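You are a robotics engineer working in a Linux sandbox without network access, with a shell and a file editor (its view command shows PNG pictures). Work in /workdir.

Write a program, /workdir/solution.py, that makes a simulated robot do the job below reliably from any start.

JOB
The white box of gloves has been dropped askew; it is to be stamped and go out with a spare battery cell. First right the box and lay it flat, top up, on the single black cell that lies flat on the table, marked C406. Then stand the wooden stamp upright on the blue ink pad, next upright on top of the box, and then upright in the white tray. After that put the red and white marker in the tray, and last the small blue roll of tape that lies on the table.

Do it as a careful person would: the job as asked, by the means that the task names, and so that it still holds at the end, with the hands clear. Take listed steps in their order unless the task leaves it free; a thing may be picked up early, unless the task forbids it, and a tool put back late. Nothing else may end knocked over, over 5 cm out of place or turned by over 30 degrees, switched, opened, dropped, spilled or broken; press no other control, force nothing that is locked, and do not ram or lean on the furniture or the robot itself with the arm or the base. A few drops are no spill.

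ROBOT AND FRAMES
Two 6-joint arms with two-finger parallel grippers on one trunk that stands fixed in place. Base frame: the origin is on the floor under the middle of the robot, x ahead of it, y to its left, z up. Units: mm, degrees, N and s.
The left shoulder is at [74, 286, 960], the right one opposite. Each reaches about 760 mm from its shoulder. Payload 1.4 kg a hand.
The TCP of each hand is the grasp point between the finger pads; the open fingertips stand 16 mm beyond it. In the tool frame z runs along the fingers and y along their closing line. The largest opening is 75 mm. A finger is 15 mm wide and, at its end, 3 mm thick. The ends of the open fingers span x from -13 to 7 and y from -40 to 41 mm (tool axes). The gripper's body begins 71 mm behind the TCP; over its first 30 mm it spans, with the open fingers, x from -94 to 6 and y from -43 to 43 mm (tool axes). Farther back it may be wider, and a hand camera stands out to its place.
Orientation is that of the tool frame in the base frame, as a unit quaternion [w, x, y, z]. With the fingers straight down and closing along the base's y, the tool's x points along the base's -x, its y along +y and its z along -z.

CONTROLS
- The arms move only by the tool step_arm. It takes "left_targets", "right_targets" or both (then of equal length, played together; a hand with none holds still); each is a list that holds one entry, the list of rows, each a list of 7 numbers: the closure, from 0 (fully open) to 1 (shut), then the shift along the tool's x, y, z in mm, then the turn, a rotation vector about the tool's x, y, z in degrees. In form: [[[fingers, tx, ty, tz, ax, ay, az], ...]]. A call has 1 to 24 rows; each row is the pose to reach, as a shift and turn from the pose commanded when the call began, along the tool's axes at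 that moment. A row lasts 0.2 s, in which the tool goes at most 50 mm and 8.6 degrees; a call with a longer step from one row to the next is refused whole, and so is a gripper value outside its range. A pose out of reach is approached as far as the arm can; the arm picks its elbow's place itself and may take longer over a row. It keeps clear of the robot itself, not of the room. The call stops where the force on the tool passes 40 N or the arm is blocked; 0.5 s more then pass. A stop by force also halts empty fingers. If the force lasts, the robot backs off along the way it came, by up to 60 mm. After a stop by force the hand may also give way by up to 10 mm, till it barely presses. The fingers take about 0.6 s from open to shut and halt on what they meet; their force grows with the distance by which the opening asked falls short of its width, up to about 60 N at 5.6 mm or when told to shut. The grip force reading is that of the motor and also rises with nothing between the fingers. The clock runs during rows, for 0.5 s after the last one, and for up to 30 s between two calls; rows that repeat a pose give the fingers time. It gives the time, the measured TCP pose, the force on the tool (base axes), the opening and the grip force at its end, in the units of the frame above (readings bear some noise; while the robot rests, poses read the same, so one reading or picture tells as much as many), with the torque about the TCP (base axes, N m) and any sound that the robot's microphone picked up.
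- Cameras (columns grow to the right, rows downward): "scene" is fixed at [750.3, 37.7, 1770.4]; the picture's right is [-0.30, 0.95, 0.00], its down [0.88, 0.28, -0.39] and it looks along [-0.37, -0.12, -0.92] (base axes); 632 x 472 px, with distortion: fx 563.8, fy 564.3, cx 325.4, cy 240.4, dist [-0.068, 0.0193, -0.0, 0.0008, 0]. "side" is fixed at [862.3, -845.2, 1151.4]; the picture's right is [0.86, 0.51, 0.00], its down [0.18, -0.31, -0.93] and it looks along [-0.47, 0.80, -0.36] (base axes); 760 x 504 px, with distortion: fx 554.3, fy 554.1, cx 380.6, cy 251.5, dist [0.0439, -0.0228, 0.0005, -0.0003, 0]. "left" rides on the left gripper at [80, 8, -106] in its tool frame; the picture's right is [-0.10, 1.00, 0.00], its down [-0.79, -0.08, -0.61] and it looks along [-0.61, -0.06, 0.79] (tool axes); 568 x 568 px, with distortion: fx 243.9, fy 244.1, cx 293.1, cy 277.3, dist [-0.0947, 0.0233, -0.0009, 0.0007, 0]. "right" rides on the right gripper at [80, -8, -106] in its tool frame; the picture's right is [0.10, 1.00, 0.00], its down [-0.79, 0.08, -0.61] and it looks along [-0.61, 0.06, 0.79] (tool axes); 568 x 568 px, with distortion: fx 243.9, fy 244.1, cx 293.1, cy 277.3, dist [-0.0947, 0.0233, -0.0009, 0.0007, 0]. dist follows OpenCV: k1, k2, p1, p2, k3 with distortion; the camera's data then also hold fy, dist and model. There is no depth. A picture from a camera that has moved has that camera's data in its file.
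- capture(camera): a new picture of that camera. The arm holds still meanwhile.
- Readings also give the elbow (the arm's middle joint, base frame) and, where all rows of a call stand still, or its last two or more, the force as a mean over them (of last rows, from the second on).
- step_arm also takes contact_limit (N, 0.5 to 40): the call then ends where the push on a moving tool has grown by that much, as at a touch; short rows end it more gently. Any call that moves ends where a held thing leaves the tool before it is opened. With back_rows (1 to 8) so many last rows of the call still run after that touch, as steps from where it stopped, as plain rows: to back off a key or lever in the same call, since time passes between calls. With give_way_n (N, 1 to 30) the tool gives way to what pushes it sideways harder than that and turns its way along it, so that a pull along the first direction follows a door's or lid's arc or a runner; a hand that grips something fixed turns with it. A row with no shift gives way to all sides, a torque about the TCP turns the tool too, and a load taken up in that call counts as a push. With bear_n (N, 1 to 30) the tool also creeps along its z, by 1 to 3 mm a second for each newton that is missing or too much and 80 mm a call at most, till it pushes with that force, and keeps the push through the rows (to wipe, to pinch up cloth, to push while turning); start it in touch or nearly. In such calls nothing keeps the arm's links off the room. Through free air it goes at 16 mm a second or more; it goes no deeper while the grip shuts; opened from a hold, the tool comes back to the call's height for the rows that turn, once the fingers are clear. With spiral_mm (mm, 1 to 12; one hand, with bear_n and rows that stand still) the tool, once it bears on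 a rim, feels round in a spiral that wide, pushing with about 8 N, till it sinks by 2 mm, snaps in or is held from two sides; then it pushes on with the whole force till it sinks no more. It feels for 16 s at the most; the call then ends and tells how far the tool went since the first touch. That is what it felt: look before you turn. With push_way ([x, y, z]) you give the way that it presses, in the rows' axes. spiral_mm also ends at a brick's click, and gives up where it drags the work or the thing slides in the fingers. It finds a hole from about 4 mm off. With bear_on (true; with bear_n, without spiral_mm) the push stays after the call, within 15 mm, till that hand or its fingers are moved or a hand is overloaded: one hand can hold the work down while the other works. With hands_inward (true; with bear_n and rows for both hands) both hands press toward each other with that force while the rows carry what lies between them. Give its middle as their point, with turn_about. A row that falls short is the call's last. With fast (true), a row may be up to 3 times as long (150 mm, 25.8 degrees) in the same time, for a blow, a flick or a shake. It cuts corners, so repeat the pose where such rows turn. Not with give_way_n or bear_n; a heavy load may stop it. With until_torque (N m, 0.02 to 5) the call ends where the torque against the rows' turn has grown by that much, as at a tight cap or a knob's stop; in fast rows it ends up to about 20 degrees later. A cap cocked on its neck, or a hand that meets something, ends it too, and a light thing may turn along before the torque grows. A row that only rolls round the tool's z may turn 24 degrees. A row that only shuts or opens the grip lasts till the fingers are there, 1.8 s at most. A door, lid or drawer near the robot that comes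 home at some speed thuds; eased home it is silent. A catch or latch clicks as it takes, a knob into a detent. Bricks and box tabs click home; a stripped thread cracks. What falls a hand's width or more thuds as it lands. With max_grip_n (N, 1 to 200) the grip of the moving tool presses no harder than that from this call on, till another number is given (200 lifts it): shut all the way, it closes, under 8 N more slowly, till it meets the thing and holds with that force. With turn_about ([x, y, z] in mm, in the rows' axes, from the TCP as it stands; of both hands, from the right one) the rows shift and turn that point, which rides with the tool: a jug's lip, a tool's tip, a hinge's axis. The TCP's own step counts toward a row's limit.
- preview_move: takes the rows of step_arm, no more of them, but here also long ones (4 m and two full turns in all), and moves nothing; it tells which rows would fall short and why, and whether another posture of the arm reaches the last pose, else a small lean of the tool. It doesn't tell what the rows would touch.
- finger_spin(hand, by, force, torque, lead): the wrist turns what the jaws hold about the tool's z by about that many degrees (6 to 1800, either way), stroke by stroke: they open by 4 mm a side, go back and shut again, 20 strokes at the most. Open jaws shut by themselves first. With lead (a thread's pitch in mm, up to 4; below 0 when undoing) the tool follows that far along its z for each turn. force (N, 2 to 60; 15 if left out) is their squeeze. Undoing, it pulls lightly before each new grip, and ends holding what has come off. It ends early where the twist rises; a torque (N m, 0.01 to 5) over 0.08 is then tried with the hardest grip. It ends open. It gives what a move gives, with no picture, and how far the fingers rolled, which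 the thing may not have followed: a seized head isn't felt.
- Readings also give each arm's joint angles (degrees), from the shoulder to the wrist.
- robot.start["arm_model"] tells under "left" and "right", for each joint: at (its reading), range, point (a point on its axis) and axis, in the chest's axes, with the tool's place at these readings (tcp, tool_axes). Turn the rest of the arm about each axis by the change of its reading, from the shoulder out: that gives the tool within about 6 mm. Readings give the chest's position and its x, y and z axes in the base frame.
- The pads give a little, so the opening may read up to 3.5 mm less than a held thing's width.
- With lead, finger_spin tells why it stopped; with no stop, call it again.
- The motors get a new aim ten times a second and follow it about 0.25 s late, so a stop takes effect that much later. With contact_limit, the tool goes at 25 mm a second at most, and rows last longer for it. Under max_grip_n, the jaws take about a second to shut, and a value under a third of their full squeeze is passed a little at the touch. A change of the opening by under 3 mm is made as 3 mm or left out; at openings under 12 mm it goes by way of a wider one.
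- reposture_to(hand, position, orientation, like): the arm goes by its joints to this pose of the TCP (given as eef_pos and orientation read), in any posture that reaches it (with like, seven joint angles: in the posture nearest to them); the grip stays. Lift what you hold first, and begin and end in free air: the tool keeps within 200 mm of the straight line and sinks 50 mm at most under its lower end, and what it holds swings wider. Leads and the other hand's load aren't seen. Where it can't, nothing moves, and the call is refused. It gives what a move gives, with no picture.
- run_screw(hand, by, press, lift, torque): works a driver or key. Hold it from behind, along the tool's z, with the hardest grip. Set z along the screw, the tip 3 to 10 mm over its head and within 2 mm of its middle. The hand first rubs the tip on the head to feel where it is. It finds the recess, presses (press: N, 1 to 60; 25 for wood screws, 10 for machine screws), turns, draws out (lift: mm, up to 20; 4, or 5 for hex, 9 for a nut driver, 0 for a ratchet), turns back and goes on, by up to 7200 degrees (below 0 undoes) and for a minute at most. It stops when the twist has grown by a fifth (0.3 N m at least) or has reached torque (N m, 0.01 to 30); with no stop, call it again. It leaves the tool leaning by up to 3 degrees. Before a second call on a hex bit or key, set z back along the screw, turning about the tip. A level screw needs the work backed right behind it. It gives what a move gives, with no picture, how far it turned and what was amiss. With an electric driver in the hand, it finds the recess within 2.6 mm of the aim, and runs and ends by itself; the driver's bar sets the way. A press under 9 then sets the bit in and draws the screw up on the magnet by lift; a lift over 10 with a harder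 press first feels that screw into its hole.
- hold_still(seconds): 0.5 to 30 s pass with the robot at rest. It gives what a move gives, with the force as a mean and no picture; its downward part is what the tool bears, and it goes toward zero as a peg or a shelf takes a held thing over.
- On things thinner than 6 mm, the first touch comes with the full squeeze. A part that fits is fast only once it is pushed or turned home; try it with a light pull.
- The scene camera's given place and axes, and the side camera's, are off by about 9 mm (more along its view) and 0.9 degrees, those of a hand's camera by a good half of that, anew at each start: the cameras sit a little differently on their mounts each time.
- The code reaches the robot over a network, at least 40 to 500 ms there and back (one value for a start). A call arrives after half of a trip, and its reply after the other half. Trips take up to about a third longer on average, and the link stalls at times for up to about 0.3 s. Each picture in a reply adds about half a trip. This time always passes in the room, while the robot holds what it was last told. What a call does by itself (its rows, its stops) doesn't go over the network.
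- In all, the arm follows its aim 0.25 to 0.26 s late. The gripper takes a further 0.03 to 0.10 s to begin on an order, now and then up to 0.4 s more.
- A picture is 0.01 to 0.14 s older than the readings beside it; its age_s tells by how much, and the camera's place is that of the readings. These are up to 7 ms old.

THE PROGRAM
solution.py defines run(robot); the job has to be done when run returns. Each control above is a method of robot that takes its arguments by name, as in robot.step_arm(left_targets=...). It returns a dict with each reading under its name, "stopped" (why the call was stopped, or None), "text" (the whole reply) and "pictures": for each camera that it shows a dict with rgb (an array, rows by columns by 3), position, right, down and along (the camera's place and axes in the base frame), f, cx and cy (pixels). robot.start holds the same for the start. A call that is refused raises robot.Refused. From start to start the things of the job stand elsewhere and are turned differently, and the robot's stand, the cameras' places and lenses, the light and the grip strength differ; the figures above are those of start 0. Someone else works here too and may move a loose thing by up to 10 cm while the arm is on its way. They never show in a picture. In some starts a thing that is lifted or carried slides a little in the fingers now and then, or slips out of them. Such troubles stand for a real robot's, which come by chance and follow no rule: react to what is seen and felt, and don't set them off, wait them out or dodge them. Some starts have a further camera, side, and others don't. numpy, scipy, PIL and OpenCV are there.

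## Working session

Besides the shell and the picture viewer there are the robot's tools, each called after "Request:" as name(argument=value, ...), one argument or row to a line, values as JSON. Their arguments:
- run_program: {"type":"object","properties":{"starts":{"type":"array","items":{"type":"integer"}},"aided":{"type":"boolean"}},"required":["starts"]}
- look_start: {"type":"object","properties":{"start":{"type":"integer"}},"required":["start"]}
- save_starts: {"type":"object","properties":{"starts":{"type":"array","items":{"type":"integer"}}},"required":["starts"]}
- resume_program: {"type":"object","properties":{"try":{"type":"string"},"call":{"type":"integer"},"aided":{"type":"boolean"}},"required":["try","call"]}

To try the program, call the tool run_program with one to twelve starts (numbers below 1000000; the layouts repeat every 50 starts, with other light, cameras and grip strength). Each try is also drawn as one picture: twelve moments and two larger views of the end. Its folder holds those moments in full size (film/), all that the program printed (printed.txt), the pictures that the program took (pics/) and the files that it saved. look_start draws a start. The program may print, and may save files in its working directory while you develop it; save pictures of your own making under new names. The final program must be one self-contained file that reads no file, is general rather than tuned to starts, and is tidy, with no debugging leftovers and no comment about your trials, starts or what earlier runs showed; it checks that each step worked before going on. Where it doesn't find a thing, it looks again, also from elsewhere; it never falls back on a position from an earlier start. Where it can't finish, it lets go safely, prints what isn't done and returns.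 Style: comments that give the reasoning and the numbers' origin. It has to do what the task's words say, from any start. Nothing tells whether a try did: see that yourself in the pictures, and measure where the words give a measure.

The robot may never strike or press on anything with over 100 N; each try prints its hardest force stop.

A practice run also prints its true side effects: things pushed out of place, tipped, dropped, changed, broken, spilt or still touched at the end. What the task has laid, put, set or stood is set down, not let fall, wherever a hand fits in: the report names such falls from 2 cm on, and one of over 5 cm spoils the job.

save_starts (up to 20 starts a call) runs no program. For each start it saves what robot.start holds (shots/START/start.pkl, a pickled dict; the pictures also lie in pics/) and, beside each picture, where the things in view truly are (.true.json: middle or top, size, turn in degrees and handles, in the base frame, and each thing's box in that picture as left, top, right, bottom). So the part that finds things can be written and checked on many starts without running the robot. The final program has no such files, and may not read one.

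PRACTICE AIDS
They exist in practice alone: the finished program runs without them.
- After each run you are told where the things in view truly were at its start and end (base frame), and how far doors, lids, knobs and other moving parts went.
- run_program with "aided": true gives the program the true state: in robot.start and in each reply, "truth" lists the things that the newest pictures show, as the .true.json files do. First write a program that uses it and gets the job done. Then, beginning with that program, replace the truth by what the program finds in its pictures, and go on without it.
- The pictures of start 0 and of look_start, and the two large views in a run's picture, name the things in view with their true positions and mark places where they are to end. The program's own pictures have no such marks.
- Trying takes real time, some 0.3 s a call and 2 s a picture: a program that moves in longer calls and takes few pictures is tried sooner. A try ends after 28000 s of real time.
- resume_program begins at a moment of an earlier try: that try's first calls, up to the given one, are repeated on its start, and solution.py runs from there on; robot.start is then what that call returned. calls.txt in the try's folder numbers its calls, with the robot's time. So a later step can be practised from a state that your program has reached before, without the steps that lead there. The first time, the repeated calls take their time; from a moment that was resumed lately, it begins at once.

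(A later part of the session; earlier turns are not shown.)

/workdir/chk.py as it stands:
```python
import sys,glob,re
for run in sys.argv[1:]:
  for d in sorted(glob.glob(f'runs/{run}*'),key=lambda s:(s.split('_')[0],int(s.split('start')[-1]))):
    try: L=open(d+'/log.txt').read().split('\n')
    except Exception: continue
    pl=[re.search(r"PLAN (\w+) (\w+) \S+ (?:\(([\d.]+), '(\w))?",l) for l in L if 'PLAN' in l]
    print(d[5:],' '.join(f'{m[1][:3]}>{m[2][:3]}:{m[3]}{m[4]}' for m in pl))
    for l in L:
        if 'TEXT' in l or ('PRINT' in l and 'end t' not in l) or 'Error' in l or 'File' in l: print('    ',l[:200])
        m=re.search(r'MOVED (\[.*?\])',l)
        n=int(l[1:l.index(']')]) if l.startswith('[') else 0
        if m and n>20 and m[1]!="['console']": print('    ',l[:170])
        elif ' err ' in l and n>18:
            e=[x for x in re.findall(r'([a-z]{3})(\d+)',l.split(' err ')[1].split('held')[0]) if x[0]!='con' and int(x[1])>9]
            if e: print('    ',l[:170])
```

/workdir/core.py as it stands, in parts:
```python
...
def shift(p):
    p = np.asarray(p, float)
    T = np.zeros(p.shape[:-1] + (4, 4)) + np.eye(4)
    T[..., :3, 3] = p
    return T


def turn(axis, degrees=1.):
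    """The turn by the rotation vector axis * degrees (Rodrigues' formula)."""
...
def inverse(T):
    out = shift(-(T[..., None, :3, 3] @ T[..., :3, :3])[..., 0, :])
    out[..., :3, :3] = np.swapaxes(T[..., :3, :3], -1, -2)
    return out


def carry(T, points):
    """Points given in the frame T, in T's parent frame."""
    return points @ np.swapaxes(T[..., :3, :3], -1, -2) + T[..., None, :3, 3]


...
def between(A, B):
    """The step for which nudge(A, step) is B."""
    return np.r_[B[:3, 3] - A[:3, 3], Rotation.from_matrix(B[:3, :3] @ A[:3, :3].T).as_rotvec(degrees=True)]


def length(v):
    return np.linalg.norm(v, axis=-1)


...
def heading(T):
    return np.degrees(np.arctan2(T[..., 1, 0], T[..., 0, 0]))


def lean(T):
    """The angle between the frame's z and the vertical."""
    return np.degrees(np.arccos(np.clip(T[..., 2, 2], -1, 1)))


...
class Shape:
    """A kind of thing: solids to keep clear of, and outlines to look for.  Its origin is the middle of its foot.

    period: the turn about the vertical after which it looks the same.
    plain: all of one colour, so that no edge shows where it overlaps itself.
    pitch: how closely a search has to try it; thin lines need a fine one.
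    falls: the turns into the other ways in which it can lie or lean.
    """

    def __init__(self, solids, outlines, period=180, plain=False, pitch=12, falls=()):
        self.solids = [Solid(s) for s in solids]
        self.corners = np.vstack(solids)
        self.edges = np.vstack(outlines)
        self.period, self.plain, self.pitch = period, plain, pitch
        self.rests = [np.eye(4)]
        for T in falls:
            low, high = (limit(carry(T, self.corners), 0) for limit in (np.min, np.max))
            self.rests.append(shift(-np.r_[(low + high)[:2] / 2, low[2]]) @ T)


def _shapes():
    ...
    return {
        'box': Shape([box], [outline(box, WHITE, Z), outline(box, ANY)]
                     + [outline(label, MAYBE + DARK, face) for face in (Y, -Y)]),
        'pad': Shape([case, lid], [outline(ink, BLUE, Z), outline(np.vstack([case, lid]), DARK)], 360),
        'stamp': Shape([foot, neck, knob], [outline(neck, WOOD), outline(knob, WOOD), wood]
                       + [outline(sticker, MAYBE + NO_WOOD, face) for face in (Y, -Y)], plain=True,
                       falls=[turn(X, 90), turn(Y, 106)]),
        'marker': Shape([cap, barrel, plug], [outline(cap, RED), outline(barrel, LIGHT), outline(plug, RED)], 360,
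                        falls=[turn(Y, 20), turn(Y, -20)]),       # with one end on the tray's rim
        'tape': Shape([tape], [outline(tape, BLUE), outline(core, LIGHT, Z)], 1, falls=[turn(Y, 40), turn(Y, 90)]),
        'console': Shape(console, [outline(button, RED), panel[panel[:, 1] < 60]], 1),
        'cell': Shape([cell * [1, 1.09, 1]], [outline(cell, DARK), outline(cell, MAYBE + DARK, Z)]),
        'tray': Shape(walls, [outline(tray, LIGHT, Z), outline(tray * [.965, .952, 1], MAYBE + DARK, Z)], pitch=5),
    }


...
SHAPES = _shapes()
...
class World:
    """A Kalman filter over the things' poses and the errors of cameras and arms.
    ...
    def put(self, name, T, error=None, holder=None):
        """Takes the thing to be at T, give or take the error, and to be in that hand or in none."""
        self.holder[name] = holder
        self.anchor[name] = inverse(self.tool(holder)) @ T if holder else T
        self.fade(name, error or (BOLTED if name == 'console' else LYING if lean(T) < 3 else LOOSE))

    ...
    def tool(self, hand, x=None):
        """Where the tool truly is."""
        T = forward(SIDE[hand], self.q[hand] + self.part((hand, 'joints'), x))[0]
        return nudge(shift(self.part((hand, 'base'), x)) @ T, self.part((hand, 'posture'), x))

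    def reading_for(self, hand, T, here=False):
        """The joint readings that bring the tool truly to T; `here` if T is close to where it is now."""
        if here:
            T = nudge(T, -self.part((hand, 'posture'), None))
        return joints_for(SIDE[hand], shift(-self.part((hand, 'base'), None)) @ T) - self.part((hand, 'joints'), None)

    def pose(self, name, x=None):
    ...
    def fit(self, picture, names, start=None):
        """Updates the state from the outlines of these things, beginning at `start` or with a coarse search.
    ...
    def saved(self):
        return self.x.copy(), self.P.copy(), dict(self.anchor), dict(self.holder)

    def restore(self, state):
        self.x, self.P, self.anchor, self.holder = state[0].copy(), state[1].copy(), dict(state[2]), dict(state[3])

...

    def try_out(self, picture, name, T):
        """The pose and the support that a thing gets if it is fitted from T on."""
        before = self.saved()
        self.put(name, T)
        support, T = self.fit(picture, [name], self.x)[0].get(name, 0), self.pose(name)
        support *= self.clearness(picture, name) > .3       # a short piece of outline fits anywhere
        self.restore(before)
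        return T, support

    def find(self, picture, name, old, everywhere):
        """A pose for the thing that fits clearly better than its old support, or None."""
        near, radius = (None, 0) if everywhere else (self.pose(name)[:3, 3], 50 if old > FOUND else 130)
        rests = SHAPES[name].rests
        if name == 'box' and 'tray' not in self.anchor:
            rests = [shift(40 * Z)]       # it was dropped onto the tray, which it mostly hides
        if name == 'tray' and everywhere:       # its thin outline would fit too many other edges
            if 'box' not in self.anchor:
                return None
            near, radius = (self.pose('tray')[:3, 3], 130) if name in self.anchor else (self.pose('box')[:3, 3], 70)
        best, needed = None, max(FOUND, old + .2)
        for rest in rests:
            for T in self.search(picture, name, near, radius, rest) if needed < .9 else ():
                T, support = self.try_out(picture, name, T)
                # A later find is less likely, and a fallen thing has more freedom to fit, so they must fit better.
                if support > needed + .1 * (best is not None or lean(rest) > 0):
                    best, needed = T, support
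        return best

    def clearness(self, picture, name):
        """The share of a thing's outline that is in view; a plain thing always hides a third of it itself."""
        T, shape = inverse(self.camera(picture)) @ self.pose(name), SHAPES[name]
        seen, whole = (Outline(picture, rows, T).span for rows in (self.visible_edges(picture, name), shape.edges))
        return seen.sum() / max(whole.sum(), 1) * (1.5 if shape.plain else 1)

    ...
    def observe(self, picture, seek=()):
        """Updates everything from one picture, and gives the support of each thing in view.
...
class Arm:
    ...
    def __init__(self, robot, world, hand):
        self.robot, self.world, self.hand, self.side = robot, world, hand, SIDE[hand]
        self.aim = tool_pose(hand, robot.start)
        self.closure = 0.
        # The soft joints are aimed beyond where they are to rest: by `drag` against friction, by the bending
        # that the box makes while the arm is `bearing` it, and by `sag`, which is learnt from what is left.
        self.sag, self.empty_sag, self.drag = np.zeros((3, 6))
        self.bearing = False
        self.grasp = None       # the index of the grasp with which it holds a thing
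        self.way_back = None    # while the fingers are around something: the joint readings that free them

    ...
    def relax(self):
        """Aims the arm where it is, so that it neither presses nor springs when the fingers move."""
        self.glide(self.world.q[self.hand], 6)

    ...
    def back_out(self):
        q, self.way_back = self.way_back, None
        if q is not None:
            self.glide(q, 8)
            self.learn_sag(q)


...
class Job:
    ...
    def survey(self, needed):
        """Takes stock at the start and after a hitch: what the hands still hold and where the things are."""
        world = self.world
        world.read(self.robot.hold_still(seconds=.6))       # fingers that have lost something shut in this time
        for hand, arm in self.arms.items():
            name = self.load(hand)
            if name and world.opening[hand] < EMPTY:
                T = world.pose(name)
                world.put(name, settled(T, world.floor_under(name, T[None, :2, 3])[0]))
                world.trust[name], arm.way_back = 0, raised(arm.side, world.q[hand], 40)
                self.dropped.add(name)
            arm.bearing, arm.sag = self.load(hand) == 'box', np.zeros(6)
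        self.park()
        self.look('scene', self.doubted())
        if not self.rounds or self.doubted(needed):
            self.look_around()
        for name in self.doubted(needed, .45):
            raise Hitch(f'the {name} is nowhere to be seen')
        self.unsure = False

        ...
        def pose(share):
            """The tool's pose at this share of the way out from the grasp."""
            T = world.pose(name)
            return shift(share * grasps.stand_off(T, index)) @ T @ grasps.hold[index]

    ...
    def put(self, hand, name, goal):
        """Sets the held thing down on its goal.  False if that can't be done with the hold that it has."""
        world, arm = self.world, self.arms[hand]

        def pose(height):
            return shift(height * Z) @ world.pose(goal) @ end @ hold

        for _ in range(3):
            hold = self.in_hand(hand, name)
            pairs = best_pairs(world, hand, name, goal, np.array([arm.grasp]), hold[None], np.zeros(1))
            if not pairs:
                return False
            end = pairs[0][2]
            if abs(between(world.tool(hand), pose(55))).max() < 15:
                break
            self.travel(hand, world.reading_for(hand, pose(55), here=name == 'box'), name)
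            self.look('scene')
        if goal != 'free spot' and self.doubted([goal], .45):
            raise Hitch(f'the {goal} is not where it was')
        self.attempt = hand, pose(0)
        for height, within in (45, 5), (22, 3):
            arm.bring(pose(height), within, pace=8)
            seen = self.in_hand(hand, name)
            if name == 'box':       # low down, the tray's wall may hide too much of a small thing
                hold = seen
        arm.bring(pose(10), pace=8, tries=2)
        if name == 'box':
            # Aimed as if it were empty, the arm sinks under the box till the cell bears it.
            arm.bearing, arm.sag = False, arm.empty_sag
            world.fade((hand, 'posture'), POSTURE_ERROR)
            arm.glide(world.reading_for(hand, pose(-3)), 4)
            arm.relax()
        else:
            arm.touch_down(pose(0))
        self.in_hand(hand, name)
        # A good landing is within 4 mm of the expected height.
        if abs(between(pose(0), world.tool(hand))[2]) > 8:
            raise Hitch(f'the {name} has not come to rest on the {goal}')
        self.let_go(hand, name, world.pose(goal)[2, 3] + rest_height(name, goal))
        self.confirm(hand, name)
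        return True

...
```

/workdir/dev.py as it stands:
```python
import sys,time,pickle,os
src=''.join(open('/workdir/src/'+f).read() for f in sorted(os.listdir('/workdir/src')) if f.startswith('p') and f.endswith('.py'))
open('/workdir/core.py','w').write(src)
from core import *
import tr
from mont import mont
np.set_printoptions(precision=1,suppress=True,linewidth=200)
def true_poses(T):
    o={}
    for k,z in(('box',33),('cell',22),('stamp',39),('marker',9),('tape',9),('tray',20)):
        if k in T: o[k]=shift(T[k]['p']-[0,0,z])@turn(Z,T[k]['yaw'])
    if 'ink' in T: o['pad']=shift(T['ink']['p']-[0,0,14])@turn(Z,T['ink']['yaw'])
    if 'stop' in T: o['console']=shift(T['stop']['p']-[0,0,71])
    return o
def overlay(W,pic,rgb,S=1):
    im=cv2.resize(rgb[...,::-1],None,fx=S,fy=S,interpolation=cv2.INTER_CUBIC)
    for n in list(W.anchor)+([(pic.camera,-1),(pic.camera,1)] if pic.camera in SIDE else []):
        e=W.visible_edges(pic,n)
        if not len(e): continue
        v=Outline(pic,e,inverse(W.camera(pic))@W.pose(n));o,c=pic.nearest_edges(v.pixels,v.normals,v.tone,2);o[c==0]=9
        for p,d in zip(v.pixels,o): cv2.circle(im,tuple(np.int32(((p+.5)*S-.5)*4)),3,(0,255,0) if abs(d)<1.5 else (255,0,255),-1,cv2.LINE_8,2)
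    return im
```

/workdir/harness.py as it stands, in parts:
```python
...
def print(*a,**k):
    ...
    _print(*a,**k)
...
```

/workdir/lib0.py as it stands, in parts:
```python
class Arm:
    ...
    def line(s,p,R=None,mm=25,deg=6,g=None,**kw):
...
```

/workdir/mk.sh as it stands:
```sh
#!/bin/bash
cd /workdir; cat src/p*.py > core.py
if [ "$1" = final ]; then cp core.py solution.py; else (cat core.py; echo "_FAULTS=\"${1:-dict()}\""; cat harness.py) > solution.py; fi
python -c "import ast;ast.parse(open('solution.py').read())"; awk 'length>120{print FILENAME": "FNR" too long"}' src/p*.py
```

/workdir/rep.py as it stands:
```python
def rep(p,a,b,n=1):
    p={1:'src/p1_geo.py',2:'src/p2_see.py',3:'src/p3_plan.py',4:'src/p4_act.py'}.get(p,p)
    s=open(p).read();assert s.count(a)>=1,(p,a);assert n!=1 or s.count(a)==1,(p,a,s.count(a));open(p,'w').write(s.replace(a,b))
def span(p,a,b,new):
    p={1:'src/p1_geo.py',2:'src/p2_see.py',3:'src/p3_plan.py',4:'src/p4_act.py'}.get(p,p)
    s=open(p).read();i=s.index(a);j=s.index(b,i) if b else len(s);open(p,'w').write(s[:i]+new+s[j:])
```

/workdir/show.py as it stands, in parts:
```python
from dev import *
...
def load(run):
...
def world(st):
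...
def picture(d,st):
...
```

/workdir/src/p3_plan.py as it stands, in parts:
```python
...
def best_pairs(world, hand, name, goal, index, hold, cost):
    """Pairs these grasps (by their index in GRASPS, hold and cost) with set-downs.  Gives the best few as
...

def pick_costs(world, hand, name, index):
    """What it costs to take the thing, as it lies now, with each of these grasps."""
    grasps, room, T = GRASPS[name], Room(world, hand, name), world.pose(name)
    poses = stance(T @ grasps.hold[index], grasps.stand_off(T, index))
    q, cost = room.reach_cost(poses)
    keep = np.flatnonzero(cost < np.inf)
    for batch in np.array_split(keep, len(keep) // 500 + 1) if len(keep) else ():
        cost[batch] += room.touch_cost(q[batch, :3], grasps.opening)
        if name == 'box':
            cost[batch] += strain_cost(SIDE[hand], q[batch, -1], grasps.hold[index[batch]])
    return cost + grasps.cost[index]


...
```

View /workdir/v/a.png

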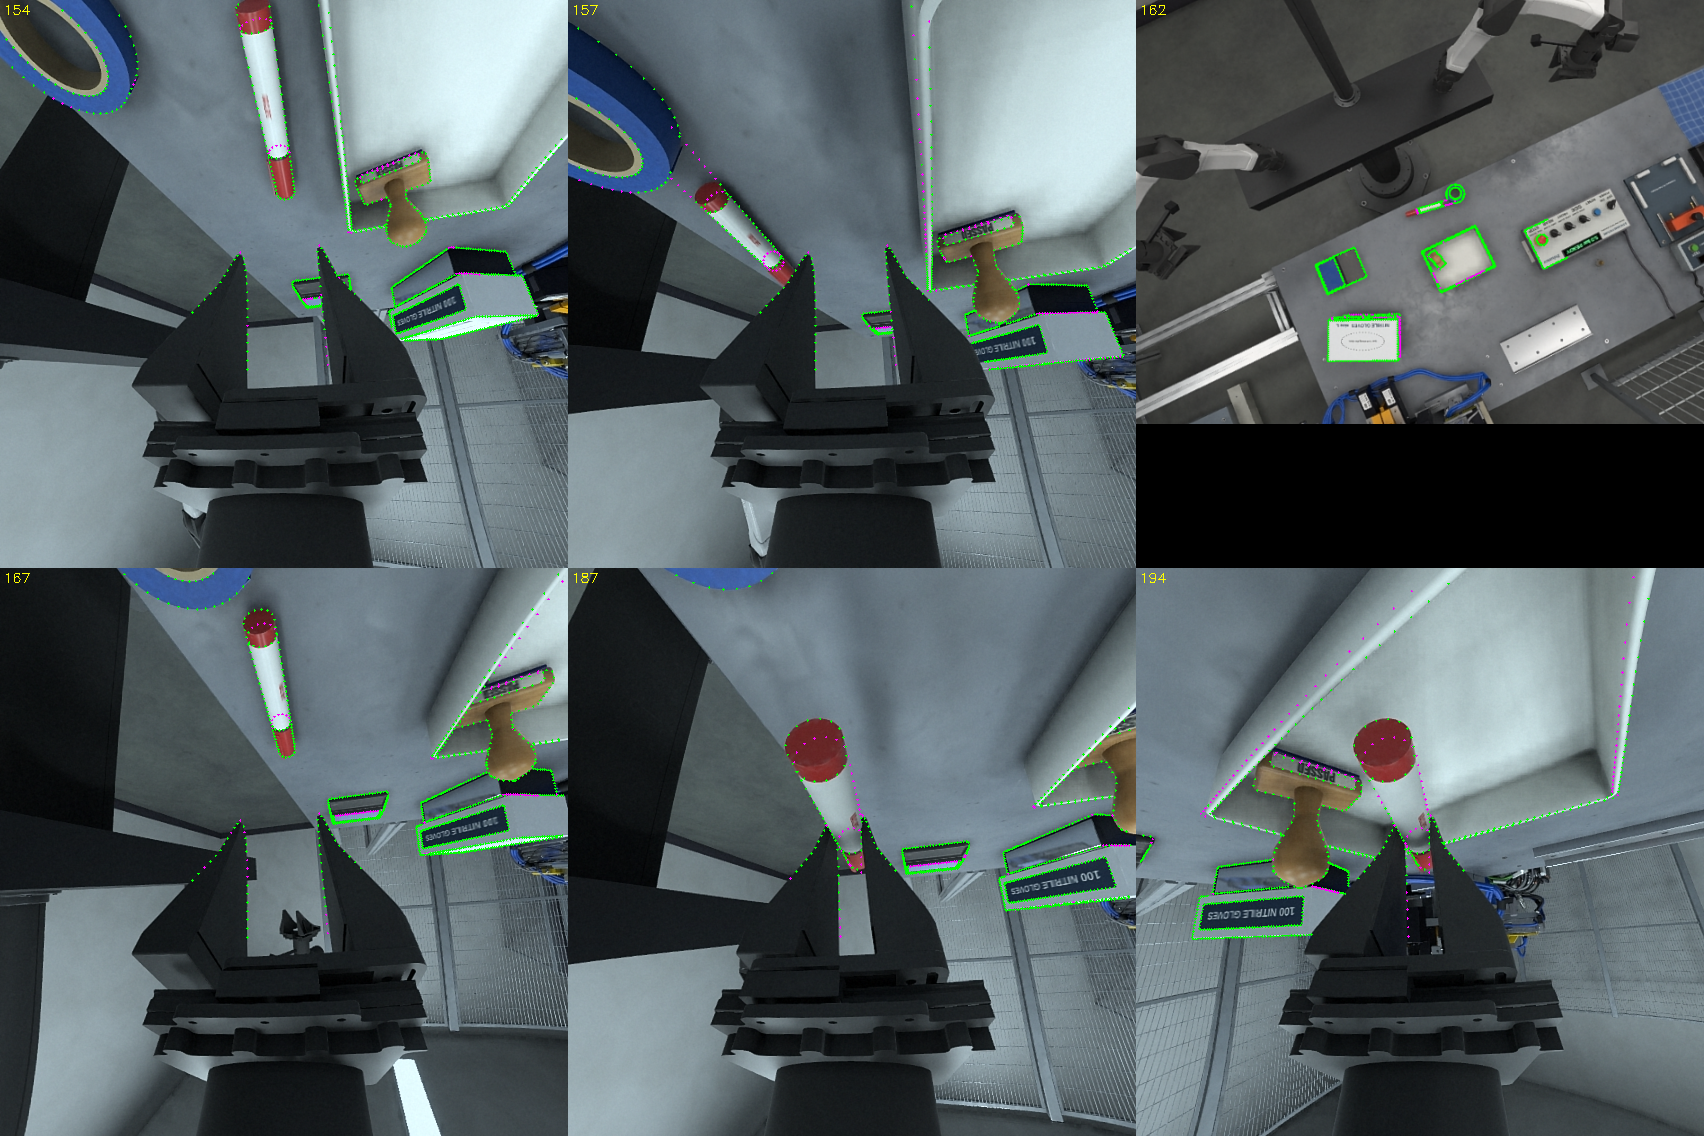

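```bash
cd /workdir && export OMP_NUM_THREADS=1 OPENBLAS_NUM_THREADS=1; python - <<'E'
from show import *
d,(S,M)=load('028_start9003')
s=[s for s in S if s['n']==157][0];W=world(s);pic,_=picture(d,s)
o=World.try_out
def f(W,p,n,T):
    r=o(W,p,n,T);print(n,T[:3,3],round(float(heading(T))),round(float(lean(T))),'->',r[0][:3,3],round(float(r[1]),2));return r
World.try_out=f
W.observe(pic,s['seek']);T=W.pose('marker');f(W,pic,'marker',T@shift(-41.5*X)@turn(Z,180))
E
```

```text
marker [394.1 122.4 720. ] 84 0 -> [394.5 124.2 720. ] 0.6
marker [385.6  85.7 720. ] 78 0 -> [384.7  85.8 720. ] 0.33
marker [405.2  67.  742.7] -120 20 -> [403.1  64.7 739.6] 0.39
marker [414.7 128.1 742.7] 96 20 -> [414.3 129.1 742. ] 0.32
marker [391.6 151.1 742.7] -151 20 -> [389.5 150.4 740.6] 0.16
marker [406.1  86.3 742.8] -84 20 -> [406.7  86.1 740.3] 0.55
marker [406.  124.9 742.8] -60 20 -> [403.1 119.4 740.5] 0.46
marker [399.2  75.3 742.8] 55 20 -> [399.2  76.  741.5] 0.33
marker [388.7  83.1 719.9] -98 0 -> [388.8  84.  719.9] 0.79
```

```bash
cd /workdir && export OMP_NUM_THREADS=1 OPENBLAS_NUM_THREADS=1; python - <<'E'
from rep import *
rep(1,"""    falls: the turns into the other ways in which it can lie or lean.
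""","""    falls: the turns into the other ways in which it can lie or lean.
    twins: the steps to other poses in which much of it looks the same.
""")
rep(1,"plain=False, pitch=12, falls=()):","plain=False, pitch=12, falls=(), twins=()):")
rep(1,"""        self.rests = [np.eye(4)]
""","""        self.rests, self.twins = [np.eye(4)], [np.eye(4), *twins]
""")
rep(1,"""                        falls=[turn(Y, 20), turn(Y, -20)]),       # with one end on the tray's rim
""","""                        falls=[turn(Y, 20), turn(Y, -20)],        # with one end on the tray's rim
                        twins=[shift(-41.5 * X) @ turn(Z, 180)]),       # end for end, about the barrel's middle
""")
span(2,"    def try_out(","    def find(",'''    def try_out(self, picture, name, T):
        """The pose and the support that a thing gets if it is fitted from T on, or from a twin of T."""
        before, fits = self.saved(), []
        for twin in SHAPES[name].twins:
            self.put(name, T @ twin)
            support = self.fit(picture, [name], self.x)[0].get(name, 0)
            # A short piece of outline fits anywhere.
            fits.append((self.pose(name), support if self.clearness(picture, name) > .3 else 0))
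            self.restore(before)
        return max(fits, key=lambda fit: fit[1])

''')
rep(3,'''def pick_costs(''','''def best_landing(world, hand, name, goal, index, hold):
    """The best set-down for a thing that is held like this, or None.  If it has slid in the fingers, the
    hand may not fit in with the thing level; it then lands on one edge, tipped about the closing line."""
    for degrees in (0, 5, 10, 15, 20) if name != 'stamp' else (0, 5, 10):
        tipped = turn(hold[:3, 1], [degrees, -degrees])
        tipped = shift(-carry(tipped, SHAPES[name].corners)[..., 2].min(-1, keepdims=True) * Z * bool(degrees)) @ tipped
        for _, k, end in best_pairs(world, hand, name, goal, np.array([index] * 2), tipped @ hold, np.zeros(2)):
            return end @ tipped[k]
    return None


def pick_costs(''')
rep(4,"""            pairs = best_pairs(world, hand, name, goal, np.array([arm.grasp]), hold[None], np.zeros(1))
            if not pairs:
                return False
            end = pairs[0][2]
""","""            end = best_landing(world, hand, name, goal, arm.grasp, hold)
            if end is None:
                return False
""")
E
grep -n "def best_landing" -A12 src/p3_plan.py
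```

```text
257:def best_landing(world, hand, name, goal, index, hold):
258-    """The best set-down for a thing that is held like this, or None.  If it has slid in the fingers, the
259-    hand may not fit in with the thing level; it then lands on one edge, tipped about the closing line."""
260-    for degrees in (0, 5, 10, 15, 20) if name != 'stamp' else (0, 5, 10):
261-        tipped = turn(hold[:3, 1], [degrees, -degrees])
262-        tipped = shift(-carry(tipped, SHAPES[name].corners)[..., 2].min(-1, keepdims=True) * Z * bool(degrees)) @ tipped
263-        for _, k, end in best_pairs(world, hand, name, goal, np.array([index] * 2), tipped @ hold, np.zeros(2)):
264-            return end @ tipped[k]
265-    return None
266-
267-
268-def pick_costs(world, hand, name, index):
269-    """What it costs to take the thing, as it lies now, with each of these grasps."""
```

```bash
cd /workdir && export OMP_NUM_THREADS=1 OPENBLAS_NUM_THREADS=1; python - <<'E'
from rep import *
span(3,"def best_landing(","def pick_costs(",'''def best_landing(world, hand, name, goal, index, hold):
    """The best set-down for a thing that is held like this, or None.  If it has slid in the fingers, the
    hand may not fit in with the thing level; it then lands on one edge, tipped about the closing line."""
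    angles, corners = np.arange(-20, 21, 5), SHAPES[name].corners
    tipped = turn(hold[:3, 1], angles)
    tipped[:, 2, 3] = corners[:, 2].min() - carry(tipped, corners)[..., 2].min(1)
    pairs = best_pairs(world, hand, name, goal, np.full(len(angles), index), tipped @ hold, (angles / 3) ** 2)
    return next((end @ tipped[k] for _, k, end in pairs), None)


''')
rep(4,"""        self.attempt = hand, pose(0)
        for height""","""        self.attempt, arm.way_back = (hand, pose(0)), world.reading_for(hand, pose(55), here=True)
        for height""")
rep(4,"""            arm.bearing, arm.sag = self.load(hand) == 'box', np.zeros(6)
""","""            arm.bearing, arm.sag = self.load(hand) == 'box', np.zeros(6)
            arm.back_out()
""")
rep(4,"""        self.way_back = None    # while the fingers are around something: the joint readings that free them""",
"""        self.way_back = None    # while the hand is down among things: the joint readings that free it""")
rep(4,"""        # A good landing is within 4 mm of the expected height.
        if abs(between(pose(0), world.tool(hand))[2]) > 8:""","""        # A good landing is within 4 mm of the expected height, but the joints may jerk the hand up as they relax.
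        if abs(between(pose(0), world.tool(hand))[2]) > (8 if name in ('box', 'stamp') else 12):""")
E
./mk.sh "dict(stamp=[2,.5],marker=[2,.6],tape=[2,.7])"; python - <<'E'
from show import *
d,(S,M)=load('028_start5117')
s=[s for s in S if s['n']==217][0];W=world(s)
t=time.time();e=best_landing(W,'left','tape','tray',54,inverse(W.pose('tape'))@W.tool('left'));print(e[:3,3],lean(e),time.time()-t)
s=[s for s in S if s['n']==204][0];W=world(s)
t=time.time();e=best_landing(W,'left','tape','tray',54,inverse(W.pose('tape'))@W.tool('left'));print(e[:3,3],lean(e),time.time()-t)
d,(S,M)=load('028_start124')
s=[s for s in S if s['cam']=='left' and world(s).holder.get('box')][1];W=world(s)
t=time.time();e=best_landing(W,'left','box','cell',9997,inverse(W.pose('box'))@W.tool('left'));print(e[:3,3],lean(e),time.time()-t)
E
```

```text
[ 56.  -16.    5.7] 4.9999954851736135 0.2968568801879883
[ 48. -32.   3.] 0.0 0.274578332901001
[30. 18. 45.] 0.0 0.6280918121337891
```

Request:
run_program(
  starts=[150,151,152,153],
  aided=true,
)

```text
start 150: the program ran to its end; ended at 583 s after 296 calls; force stops 0; side effects: insulating tape was let fall 5 cm into its place; picture: runs/029_start150/film.png
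truly, at the start (base frame, mm): sealed box of gloves middle [549.0, -46.0, 793.0], turned -83.0 degrees; battery cell middle [612.0, -326.0, 742.0], turned -161.0 degrees; rubber stamp middle [383.0, -89.0, 759.0], turned 21.0 degrees; ink top [421.0, -192.0, 734.0], turned -175.0 degrees; marker pen middle [358.0, -4.0, 729.0], turned 0.0 degrees; white counting tray middle [570.0, -27.0, 740.0], turned -90.0 degrees; insulating tape middle [376.0, 223.0, 729.0], turned 172.0 degrees; ink pad middle [424.0, -228.0, 728.0], turned -175.0 degrees; red stop button middle [601.0, 318.0, 791.0], slid to 0.0 (shut 0.0, open 8.0); rear clamp switch middle [601.0, 373.0, 777.0], turned to 0.0 degrees (shut 0.0, open 90.0)
truly, at the end (base frame, mm): sealed box of gloves middle [608.0, -332.0, 798.0], turned -110.0 degrees; battery cell middle [612.0, -326.0, 742.0], turned -161.0 degrees; rubber stamp middle [549.0, -92.0, 763.0], turned -15.0 degrees; ink top [421.0, -192.0, 734.0], turned -175.0 degrees; white counting tray top [570.0, -26.0, 723.0], turned -90.0 degrees; marker pen middle [569.0, -31.0, 732.0], turned -29.0 degrees; white counting tray middle [570.0, -26.0, 740.0], turned -90.0 degrees; insulating tape middle [533.0, 90.0, 751.0], turned 162.0 degrees; blue reset button middle [601.0, 536.0, 771.0], slid to -0.0 (shut 0.0, open 4.0); side clamp switch middle [601.0, 482.0, 777.0], turned to 0.0 degrees (shut 0.0, open 90.0); front clamp switch middle [601.0, 427.0, 777.0], turned to 0.0 degrees (shut 0.0, open 90.0)
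truly, parts that move: red stop button slides from 0 (shut) to 8 (open) mm: 0 at the start, 0 to 0 on the way, 0 at the end; rear clamp switch turns from 0 (shut) to 90 (open) degrees: 0 at the start, 0 to 0 on the way, 0 at the end; console power switch turns from 0 (shut) to 90 (open) degrees: 90 at the start, 90 to 90 on the way, 90 at the end; blue reset button slides from 0 (shut) to 4 (open) mm: -0 at the start, -0 to -0 on the way, -0 at the end; side clamp switch turns from 0 (shut) to 90 (open) degrees: 0 at the start, 0 to 0 on the way, 0 at the end; front clamp switch turns from 0 (shut) to 90 (open) degrees: 0 at the start, 0 to 0 on the way, 0 at the end; tall yellow clamp slides from 0 (shut) to 20 (open) mm: 0 at the start, 0 to 0 on the way, 0 at the end; short yellow clamp slides from 0 (shut) to 20 (open) mm: 0 at the start, 0 to 0 on the way, 0 at the end
[73] Trying again: emulated drop.
[188] Trying again: emulated drop.
[198] Trying again: the marker is not where it was.
[277] Trying again: emulated drop.
[282] Trying again: no grasp of the tape leads to the free spot.
[284] Trying again: no grasp of the tape leads to the free spot.
[286] Trying again: no grasp of the tape leads to the free spot.
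[288] Trying again: no grasp of the tape leads to the free spot.
[290] Trying again: no grasp of the tape leads to the free spot.
[292] Trying again: no grasp of the tape leads to the free spot.
[294] Trying again: no grasp of the tape leads to the free spot.
[296] Trying again: no grasp of the tape leads to the free spot.
[296] Not done: the tape on the tray.
[296] end t 583 cpu 136

start 151: the program ran to its end; ended at 683 s after 305 calls; force stops 0; side effects: insulating tape was dropped, not set down; insulating tape was let fall 7 cm into its place; picture: runs/029_start151/film.png
truly, at the start (base frame, mm): sealed box of gloves middle [507.0, 81.0, 793.0], turned -83.0 degrees; battery cell middle [633.0, -285.0, 742.0], turned -159.0 degrees; rubber stamp middle [324.0, -53.0, 759.0], turned 45.0 degrees; ink top [410.0, -225.0, 734.0], turned 96.0 degrees; marker pen middle [376.0, 112.0, 729.0], turned 112.0 degrees; white counting tray middle [528.0, 101.0, 740.0], turned -90.0 degrees; insulating tape middle [443.0, 251.0, 729.0], turned 12.0 degrees; ink pad middle [374.0, -229.0, 728.0], turned 96.0 degrees; front clamp switch middle [601.0, 477.0, 777.0], turned to 0.0 degrees (shut 0.0, open 90.0); rear clamp switch middle [601.0, 423.0, 777.0], turned to 0.0 degrees (shut 0.0, open 90.0); red stop button middle [601.0, 368.0, 791.0], slid to 0.0 (shut 0.0, open 8.0); side clamp switch middle [601.0, 532.0, 777.0], turned to 0.0 degrees (shut 0.0, open 90.0); blue reset button middle [601.0, 586.0, 771.0], slid to -0.0 (shut 0.0, open 4.0)
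truly, at the end (base frame, mm): sealed box of gloves middle [627.0, -287.0, 798.0], turned -119.0 degrees; battery cell middle [633.0, -285.0, 742.0], turned -159.0 degrees; rubber stamp middle [507.0, 44.0, 763.0], turned 136.0 degrees; ink top [410.0, -225.0, 734.0], turned 96.0 degrees; white counting tray top [528.0, 101.0, 723.0], turned -90.0 degrees; marker pen middle [524.0, 112.0, 733.0], turned 135.0 degrees; white counting tray middle [528.0, 101.0, 740.0], turned -90.0 degrees; insulating tape middle [560.0, 146.0, 733.0], turned 85.0 degrees; side clamp switch middle [601.0, 532.0, 777.0], turned to 0.0 degrees (shut 0.0, open 90.0); blue reset button middle [601.0, 586.0, 771.0], slid to -0.0 (shut 0.0, open 4.0); console power switch middle [601.0, 641.0, 777.0], turned to 90.0 degrees (shut 0.0, open 90.0); front clamp switch middle [601.0, 477.0, 777.0], turned to 0.0 degrees (shut 0.0, open 90.0)
truly, parts that move: front clamp switch turns from 0 (shut) to 90 (open) degrees: 0 at the start, 0 to 0 on the way, 0 at the end; rear clamp switch turns from 0 (shut) to 90 (open) degrees: 0 at the start, 0 to 0 on the way, 0 at the end; red stop button slides from 0 (shut) to 8 (open) mm: 0 at the start, 0 to 0 on the way, 0 at the end; side clamp switch turns from 0 (shut) to 90 (open) degrees: 0 at the start, 0 to 0 on the way, 0 at the end; blue reset button slides from 0 (shut) to 4 (open) mm: -0 at the start, -0 to -0 on the way, -0 at the end; console power switch turns from 0 (shut) to 90 (open) degrees: 90 at the start, 90 to 90 on the way, 90 at the end; tall yellow clamp slides from 0 (shut) to 20 (open) mm: 0 at the start, 0 to 0 on the way, 0 at the end; short yellow clamp slides from 0 (shut) to 20 (open) mm: 0 at the start, 0 to 0 on the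 way, 0 at the end
[74] Trying again: emulated drop.
[192] Trying again: emulated drop.
[246] Trying again: emulated drop.
[256] Trying again: the tape is not where it was.
[265] Trying again: things have shifted around the tape.
[305] end t 682 cpu 132

start 152: the program ran to its end; ended at 881 s after 441 calls; force stops 0; side effects: none; picture: runs/029_start152/film.png
truly, at the start (base frame, mm): sealed box of gloves middle [549.0, 116.0, 793.0], turned -83.0 degrees; battery cell middle [693.0, -181.0, 742.0], turned -13.0 degrees; rubber stamp middle [489.0, -75.0, 759.0], turned 179.0 degrees; ink top [444.0, -251.0, 734.0], turned -72.0 degrees; marker pen middle [387.0, 100.0, 729.0], turned 55.0 degrees; white counting tray middle [570.0, 135.0, 740.0], turned -90.0 degrees; insulating tape middle [376.0, 354.0, 729.0], turned 179.0 degrees; ink pad middle [479.0, -240.0, 728.0], turned -72.0 degrees; front clamp switch middle [601.0, 477.0, 777.0], turned to 0.0 degrees (shut 0.0, open 90.0); rear clamp switch middle [601.0, 423.0, 777.0], turned to 0.0 degrees (shut 0.0, open 90.0); red stop button middle [601.0, 368.0, 791.0], slid to 0.0 (shut 0.0, open 8.0); side clamp switch middle [601.0, 532.0, 777.0], turned to 0.0 degrees (shut 0.0, open 90.0); blue reset button middle [601.0, 586.0, 771.0], slid to -0.0 (shut 0.0, open 4.0); console power switch middle [601.0, 641.0, 777.0], turned to 90.0 degrees (shut 0.0, open 90.0)
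truly, at the end (base frame, mm): sealed box of gloves middle [694.0, -183.0, 798.0], turned -103.0 degrees; battery cell middle [693.0, -181.0, 742.0], turned -13.0 degrees; rubber stamp middle [542.0, 72.0, 763.0], turned -164.0 degrees; ink top [443.0, -255.0, 734.0], turned -74.0 degrees; white counting tray top [571.0, 135.0, 723.0], turned -90.0 degrees; marker pen middle [575.0, 134.0, 733.0], turned -30.0 degrees; white counting tray middle [571.0, 135.0, 740.0], turned -90.0 degrees; insulating tape middle [586.0, 193.0, 733.0], turned 148.0 degrees; side clamp switch middle [601.0, 532.0, 777.0], turned to 0.0 degrees (shut 0.0, open 90.0); blue reset button middle [601.0, 586.0, 771.0], slid to -0.0 (shut 0.0, open 4.0); front clamp switch middle [601.0, 477.0, 777.0], turned to 0.0 degrees (shut 0.0, open 90.0); console power switch middle [601.0, 641.0, 777.0], turned to 90.0 degrees (shut 0.0, open 90.0); rear clamp switch middle [601.0, 423.0, 777.0], turned to 0.0 degrees (shut 0.0, open 90.0)
truly, parts that move: front clamp switch turns from 0 (shut) to 90 (open) degrees: 0 at the start, 0 to 0 on the way, 0 at the end; rear clamp switch turns from 0 (shut) to 90 (open) degrees: 0 at the start, 0 to 0 on the way, 0 at the end; red stop button slides from 0 (shut) to 8 (open) mm: 0 at the start, 0 to 0 on the way, 0 at the end; side clamp switch turns from 0 (shut) to 90 (open) degrees: 0 at the start, 0 to 0 on the way, 0 at the end; blue reset button slides from 0 (shut) to 4 (open) mm: -0 at the start, -0 to -0 on the way, -0 at the end; console power switch turns from 0 (shut) to 90 (open) degrees: 90 at the start, 90 to 90 on the way, 90 at the end; tall yellow clamp slides from 0 (shut) to 20 (open) mm: 0 at the start, 0 to 0 on the way, 0 at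 the end; short yellow clamp slides from 0 (shut) to 20 (open) mm: 0 at the start, 0 to 0 on the way, 0 at the end
[41] Trying again: emulated drop.
[105] Trying again: the fingers do not get around the stamp.
[135] Trying again: the fingers do not get around the stamp.
[165] Trying again: the fingers do not get around the stamp.
[195] Trying again: the fingers do not get around the stamp.
[348] Trying again: emulated drop.
[402] Trying again: emulated drop.
[441] end t 881 cpu 143

start 153: the program ran to its end; ended at 565 s after 281 calls; force stops 0; side effects: none; picture: runs/029_start153/film.png
truly, at the start (base frame, mm): sealed box of gloves middle [569.0, 81.0, 793.0], turned -83.0 degrees; battery cell middle [689.0, -262.0, 742.0], turned -114.0 degrees; rubber stamp middle [380.0, -19.0, 759.0], turned 156.0 degrees; ink top [454.0, -311.0, 734.0], turned -1.0 degrees; marker pen middle [471.0, 109.0, 729.0], turned -99.0 degrees; white counting tray middle [590.0, 100.0, 740.0], turned -90.0 degrees; insulating tape middle [383.0, 191.0, 729.0], turned 34.0 degrees; ink pad middle [455.0, -275.0, 728.0], turned -1.0 degrees
truly, at the end (base frame, mm): sealed box of gloves middle [680.0, -269.0, 798.0], turned -113.0 degrees; battery cell middle [689.0, -262.0, 742.0], turned -114.0 degrees; rubber stamp middle [562.0, 47.0, 763.0], turned 136.0 degrees; ink top [455.0, -311.0, 734.0], turned -1.0 degrees; white counting tray top [588.0, 100.0, 723.0], turned -90.0 degrees; marker pen middle [562.0, 125.0, 732.0], turned -55.0 degrees; white counting tray middle [588.0, 100.0, 740.0], turned -90.0 degrees; insulating tape middle [614.0, 147.0, 733.0], turned 33.0 degrees; ink pad middle [455.0, -275.0, 728.0], turned -1.0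 degrees
truly, parts that move: red stop button slides from 0 (shut) to 8 (open) mm: 0 at the start, 0 to 0 on the way, 0 at the end; rear clamp switch turns from 0 (shut) to 90 (open) degrees: 0 at the start, 0 to 0 on the way, 0 at the end; front clamp switch turns from 0 (shut) to 90 (open) degrees: 0 at the start, 0 to 0 on the way, 0 at the end; side clamp switch turns from 0 (shut) to 90 (open) degrees: 0 at the start, 0 to 0 on the way, 0 at the end; short yellow clamp slides from 0 (shut) to 20 (open) mm: 0 at the start, 0 to 0 on the way, 0 at the end; tall yellow clamp slides from 0 (shut) to 20 (open) mm: 0 at the start, 0 to 0 on the way, 0 at the end; near black pusher slides from 0 (shut) to 20 (open) mm: 0 at the start, 0 to 0 on the way, 0 at the end; blue reset button slides from 0 (shut) to 4 (open) mm: -0 at the start, -0 to -0 on the way, -0 at the end
[71] Trying again: emulated drop.
[184] Trying again: emulated drop.
[241] Trying again: emulated drop.
[281] end t 565 cpu 137
```

```bash
cd /workdir && export OMP_NUM_THREADS=1 OPENBLAS_NUM_THREADS=1; cat > t34.py <<'E'
# true poses of a thing over a run
from show import *
d,(S,M)=load(sys.argv[1]);name=sys.argv[2];last=None
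for s in S:
    if s['cam']!='plan' and name in s['truth']:
        p=s['truth'][name][:3];held=pickle.loads(s['state'])['holder'].get(name)
        if not held and (last is None or length(p[0]-last[0])>2): print(s['n'],s['cam'][0],*p,end=' | ')
        last=p
print()
E
for s in 150 151 152 153; do echo $s; for n in stamp marker tape; do python t34.py 029_start$s $n; done; done | cut -c1-330; python chk.py 029 | cut -c1-200 | grep -v "no grasp" | grep -E "^0|DROP|MOVED" | cut -c1-160 | head -50
```

```text
150
4 s [383. -89. 759.] 21.0 0 | 77 s [ 402. -130.  759.] 14.0 0 | 
4 s [358.  -4. 729.] 0.0 0 | 194 s [449. -65. 750.] 19.0 35 | 253 l [569. -31. 732.] -29.0 54 | 
4 s [376. 223. 729.] 172.0 0 | 282 s [533.  90. 751.] 162.0 59 | 
151
4 s [324. -53. 759.] 45.0 0 | 78 s [402.  16. 736.] -135.0 89 | 108 r [ 417. -223.  773.] 98.0 0 | 
4 s [376. 112. 729.] 112.0 0 | 196 s [379. 110. 729.] 113.0 0 | 
4 s [443. 251. 729.] 12.0 0 | 251 s [534. 181. 754.] -20.0 51 | 300 l [560. 146. 733.] 85.0 0 | 
152
4 s [489. -75. 759.] 179.0 0 | 47 s [ 511. -158.  736.] 109.0 89 | 
4 s [387. 100. 729.] 55.0 0 | 353 s [387.  96. 729.] 55.0 0 | 
4 s [376. 354. 729.] 179.0 0 | 406 s [370. 355. 729.] 180.0 0 | 437 l [586. 193. 733.] 148.0 0 | 
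153
4 s [380. -19. 759.] 156.0 0 | 75 s [ 447. -166.  759.] 168.0 0 | 
4 s [471. 109. 729.] -99.0 0 | 190 s [547. 105. 741.] -110.0 76 | 223 l [562. 125. 732.] -55.0 54 | 
4 s [383. 191. 729.] 34.0 0 | 245 s [370. 188. 729.] 34.0 0 | 
029_start150 box>cel:8.3r sta>pad:0.5r sta>pad:0.5r sta>box:0.7r sta>tra:0.8r mar>tra:4.6l mar>tra:4.7l mar>tra:3.7l tap>tra:3.2r tap>tra:NoneNone tap>fre:NoneN
     [73] PRINT DROP stamp [ 400.  -132.8  841.4]
     [188] PRINT DROP marker [477.4 -55.2 869.4]
     [194] look scene 1.6s box99 pad100 sta98 mar83 tap100 con100 cel86 tra99 MOVED ['marker'] d 0.0 0.0 err mar21
     [204] look right 2.5s box100 pad95 sta98 mar96 tap98 con86 cel79 tra99 MOVED ['marker'] d 1.8 0.3 err mar7
     [277] PRINT DROP tape [533.3  89.3 826.2]
     [282] look scene 1.1s box99 pad100 sta98 mar100 tap80 con100 cel86 tra97 MOVED ['tape'] d 0.0 0.0 err tap525
029_start151 box>cel:4.6r sta>pad:0.6r sta>pad:5.6r sta>box:0.8r sta>tra:0.9r mar>tra:6.6l mar>tra:6.4l tap>tra:3.2l tap>tra:2.9l tap>tra:2.9l tap>tra:3.7l tap>
     [74] PRINT DROP stamp [ 374.8 -148.1  838.4]
     [78] look scene 1.7s box97 pad100 sta82 mar100 tap100 con99 cel83 tra100 MOVED ['stamp'] d 0.0 0.0 err sta5
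     [192] PRINT DROP marker [377.6 108.5 840.3]
     [246] PRINT DROP tape [534.1 182.8 848.9]
     [265] look left 1.0s sta89 mar78 tap79 con91 cel95 tra96 MOVED ['tape'] d 0.7 0.4 err tap4
029_start152 box>cel:7.1r sta>fre:0.5l box>cel:5.2r sta>pad:NoneNone sta>fre:9.8l sta>pad:NoneNone sta>fre:9.0l sta>pad:NoneNone sta>fre:12.4l sta>pad:NoneNone 
     [41] PRINT DROP stamp [487.  -95.2 890.4]
     [47] look scene 1.3s box97 pad97 sta87 mar91 tap100 con100 cel95 tra98 MOVED ['stamp'] d 0.0 0.0 err cel4
     [348] PRINT DROP marker [378.9  78.2 846.2]
     [402] PRINT DROP tape [376.8 355.5 845.7]
029_start153 box>cel:4.1r sta>pad:0.6r sta>pad:0.6r sta>box:1.0r sta>tra:1.1r mar>tra:6.9l mar>tra:18.6l mar>tra:18.6l tap>tra:3.3l tap>tra:3.4l
     [71] PRINT DROP stamp [ 447.1 -165.   843.5]
     [184] PRINT DROP marker [544.6 109.1 870.4]
     [190] look scene 1.0s box99 pad100 sta93 mar92 tap100 con100 tra100 cel100 MOVED ['marker'] d 0.0 0.0 err mar9
     [241] PRINT DROP tape [380.4 183.9 843.9]
     [245] look scene 0.7s box98 pad100 sta100 mar95 tap100 con100 tra100 MOVED ['tape'] d 0.0 0.0 err cel4
```

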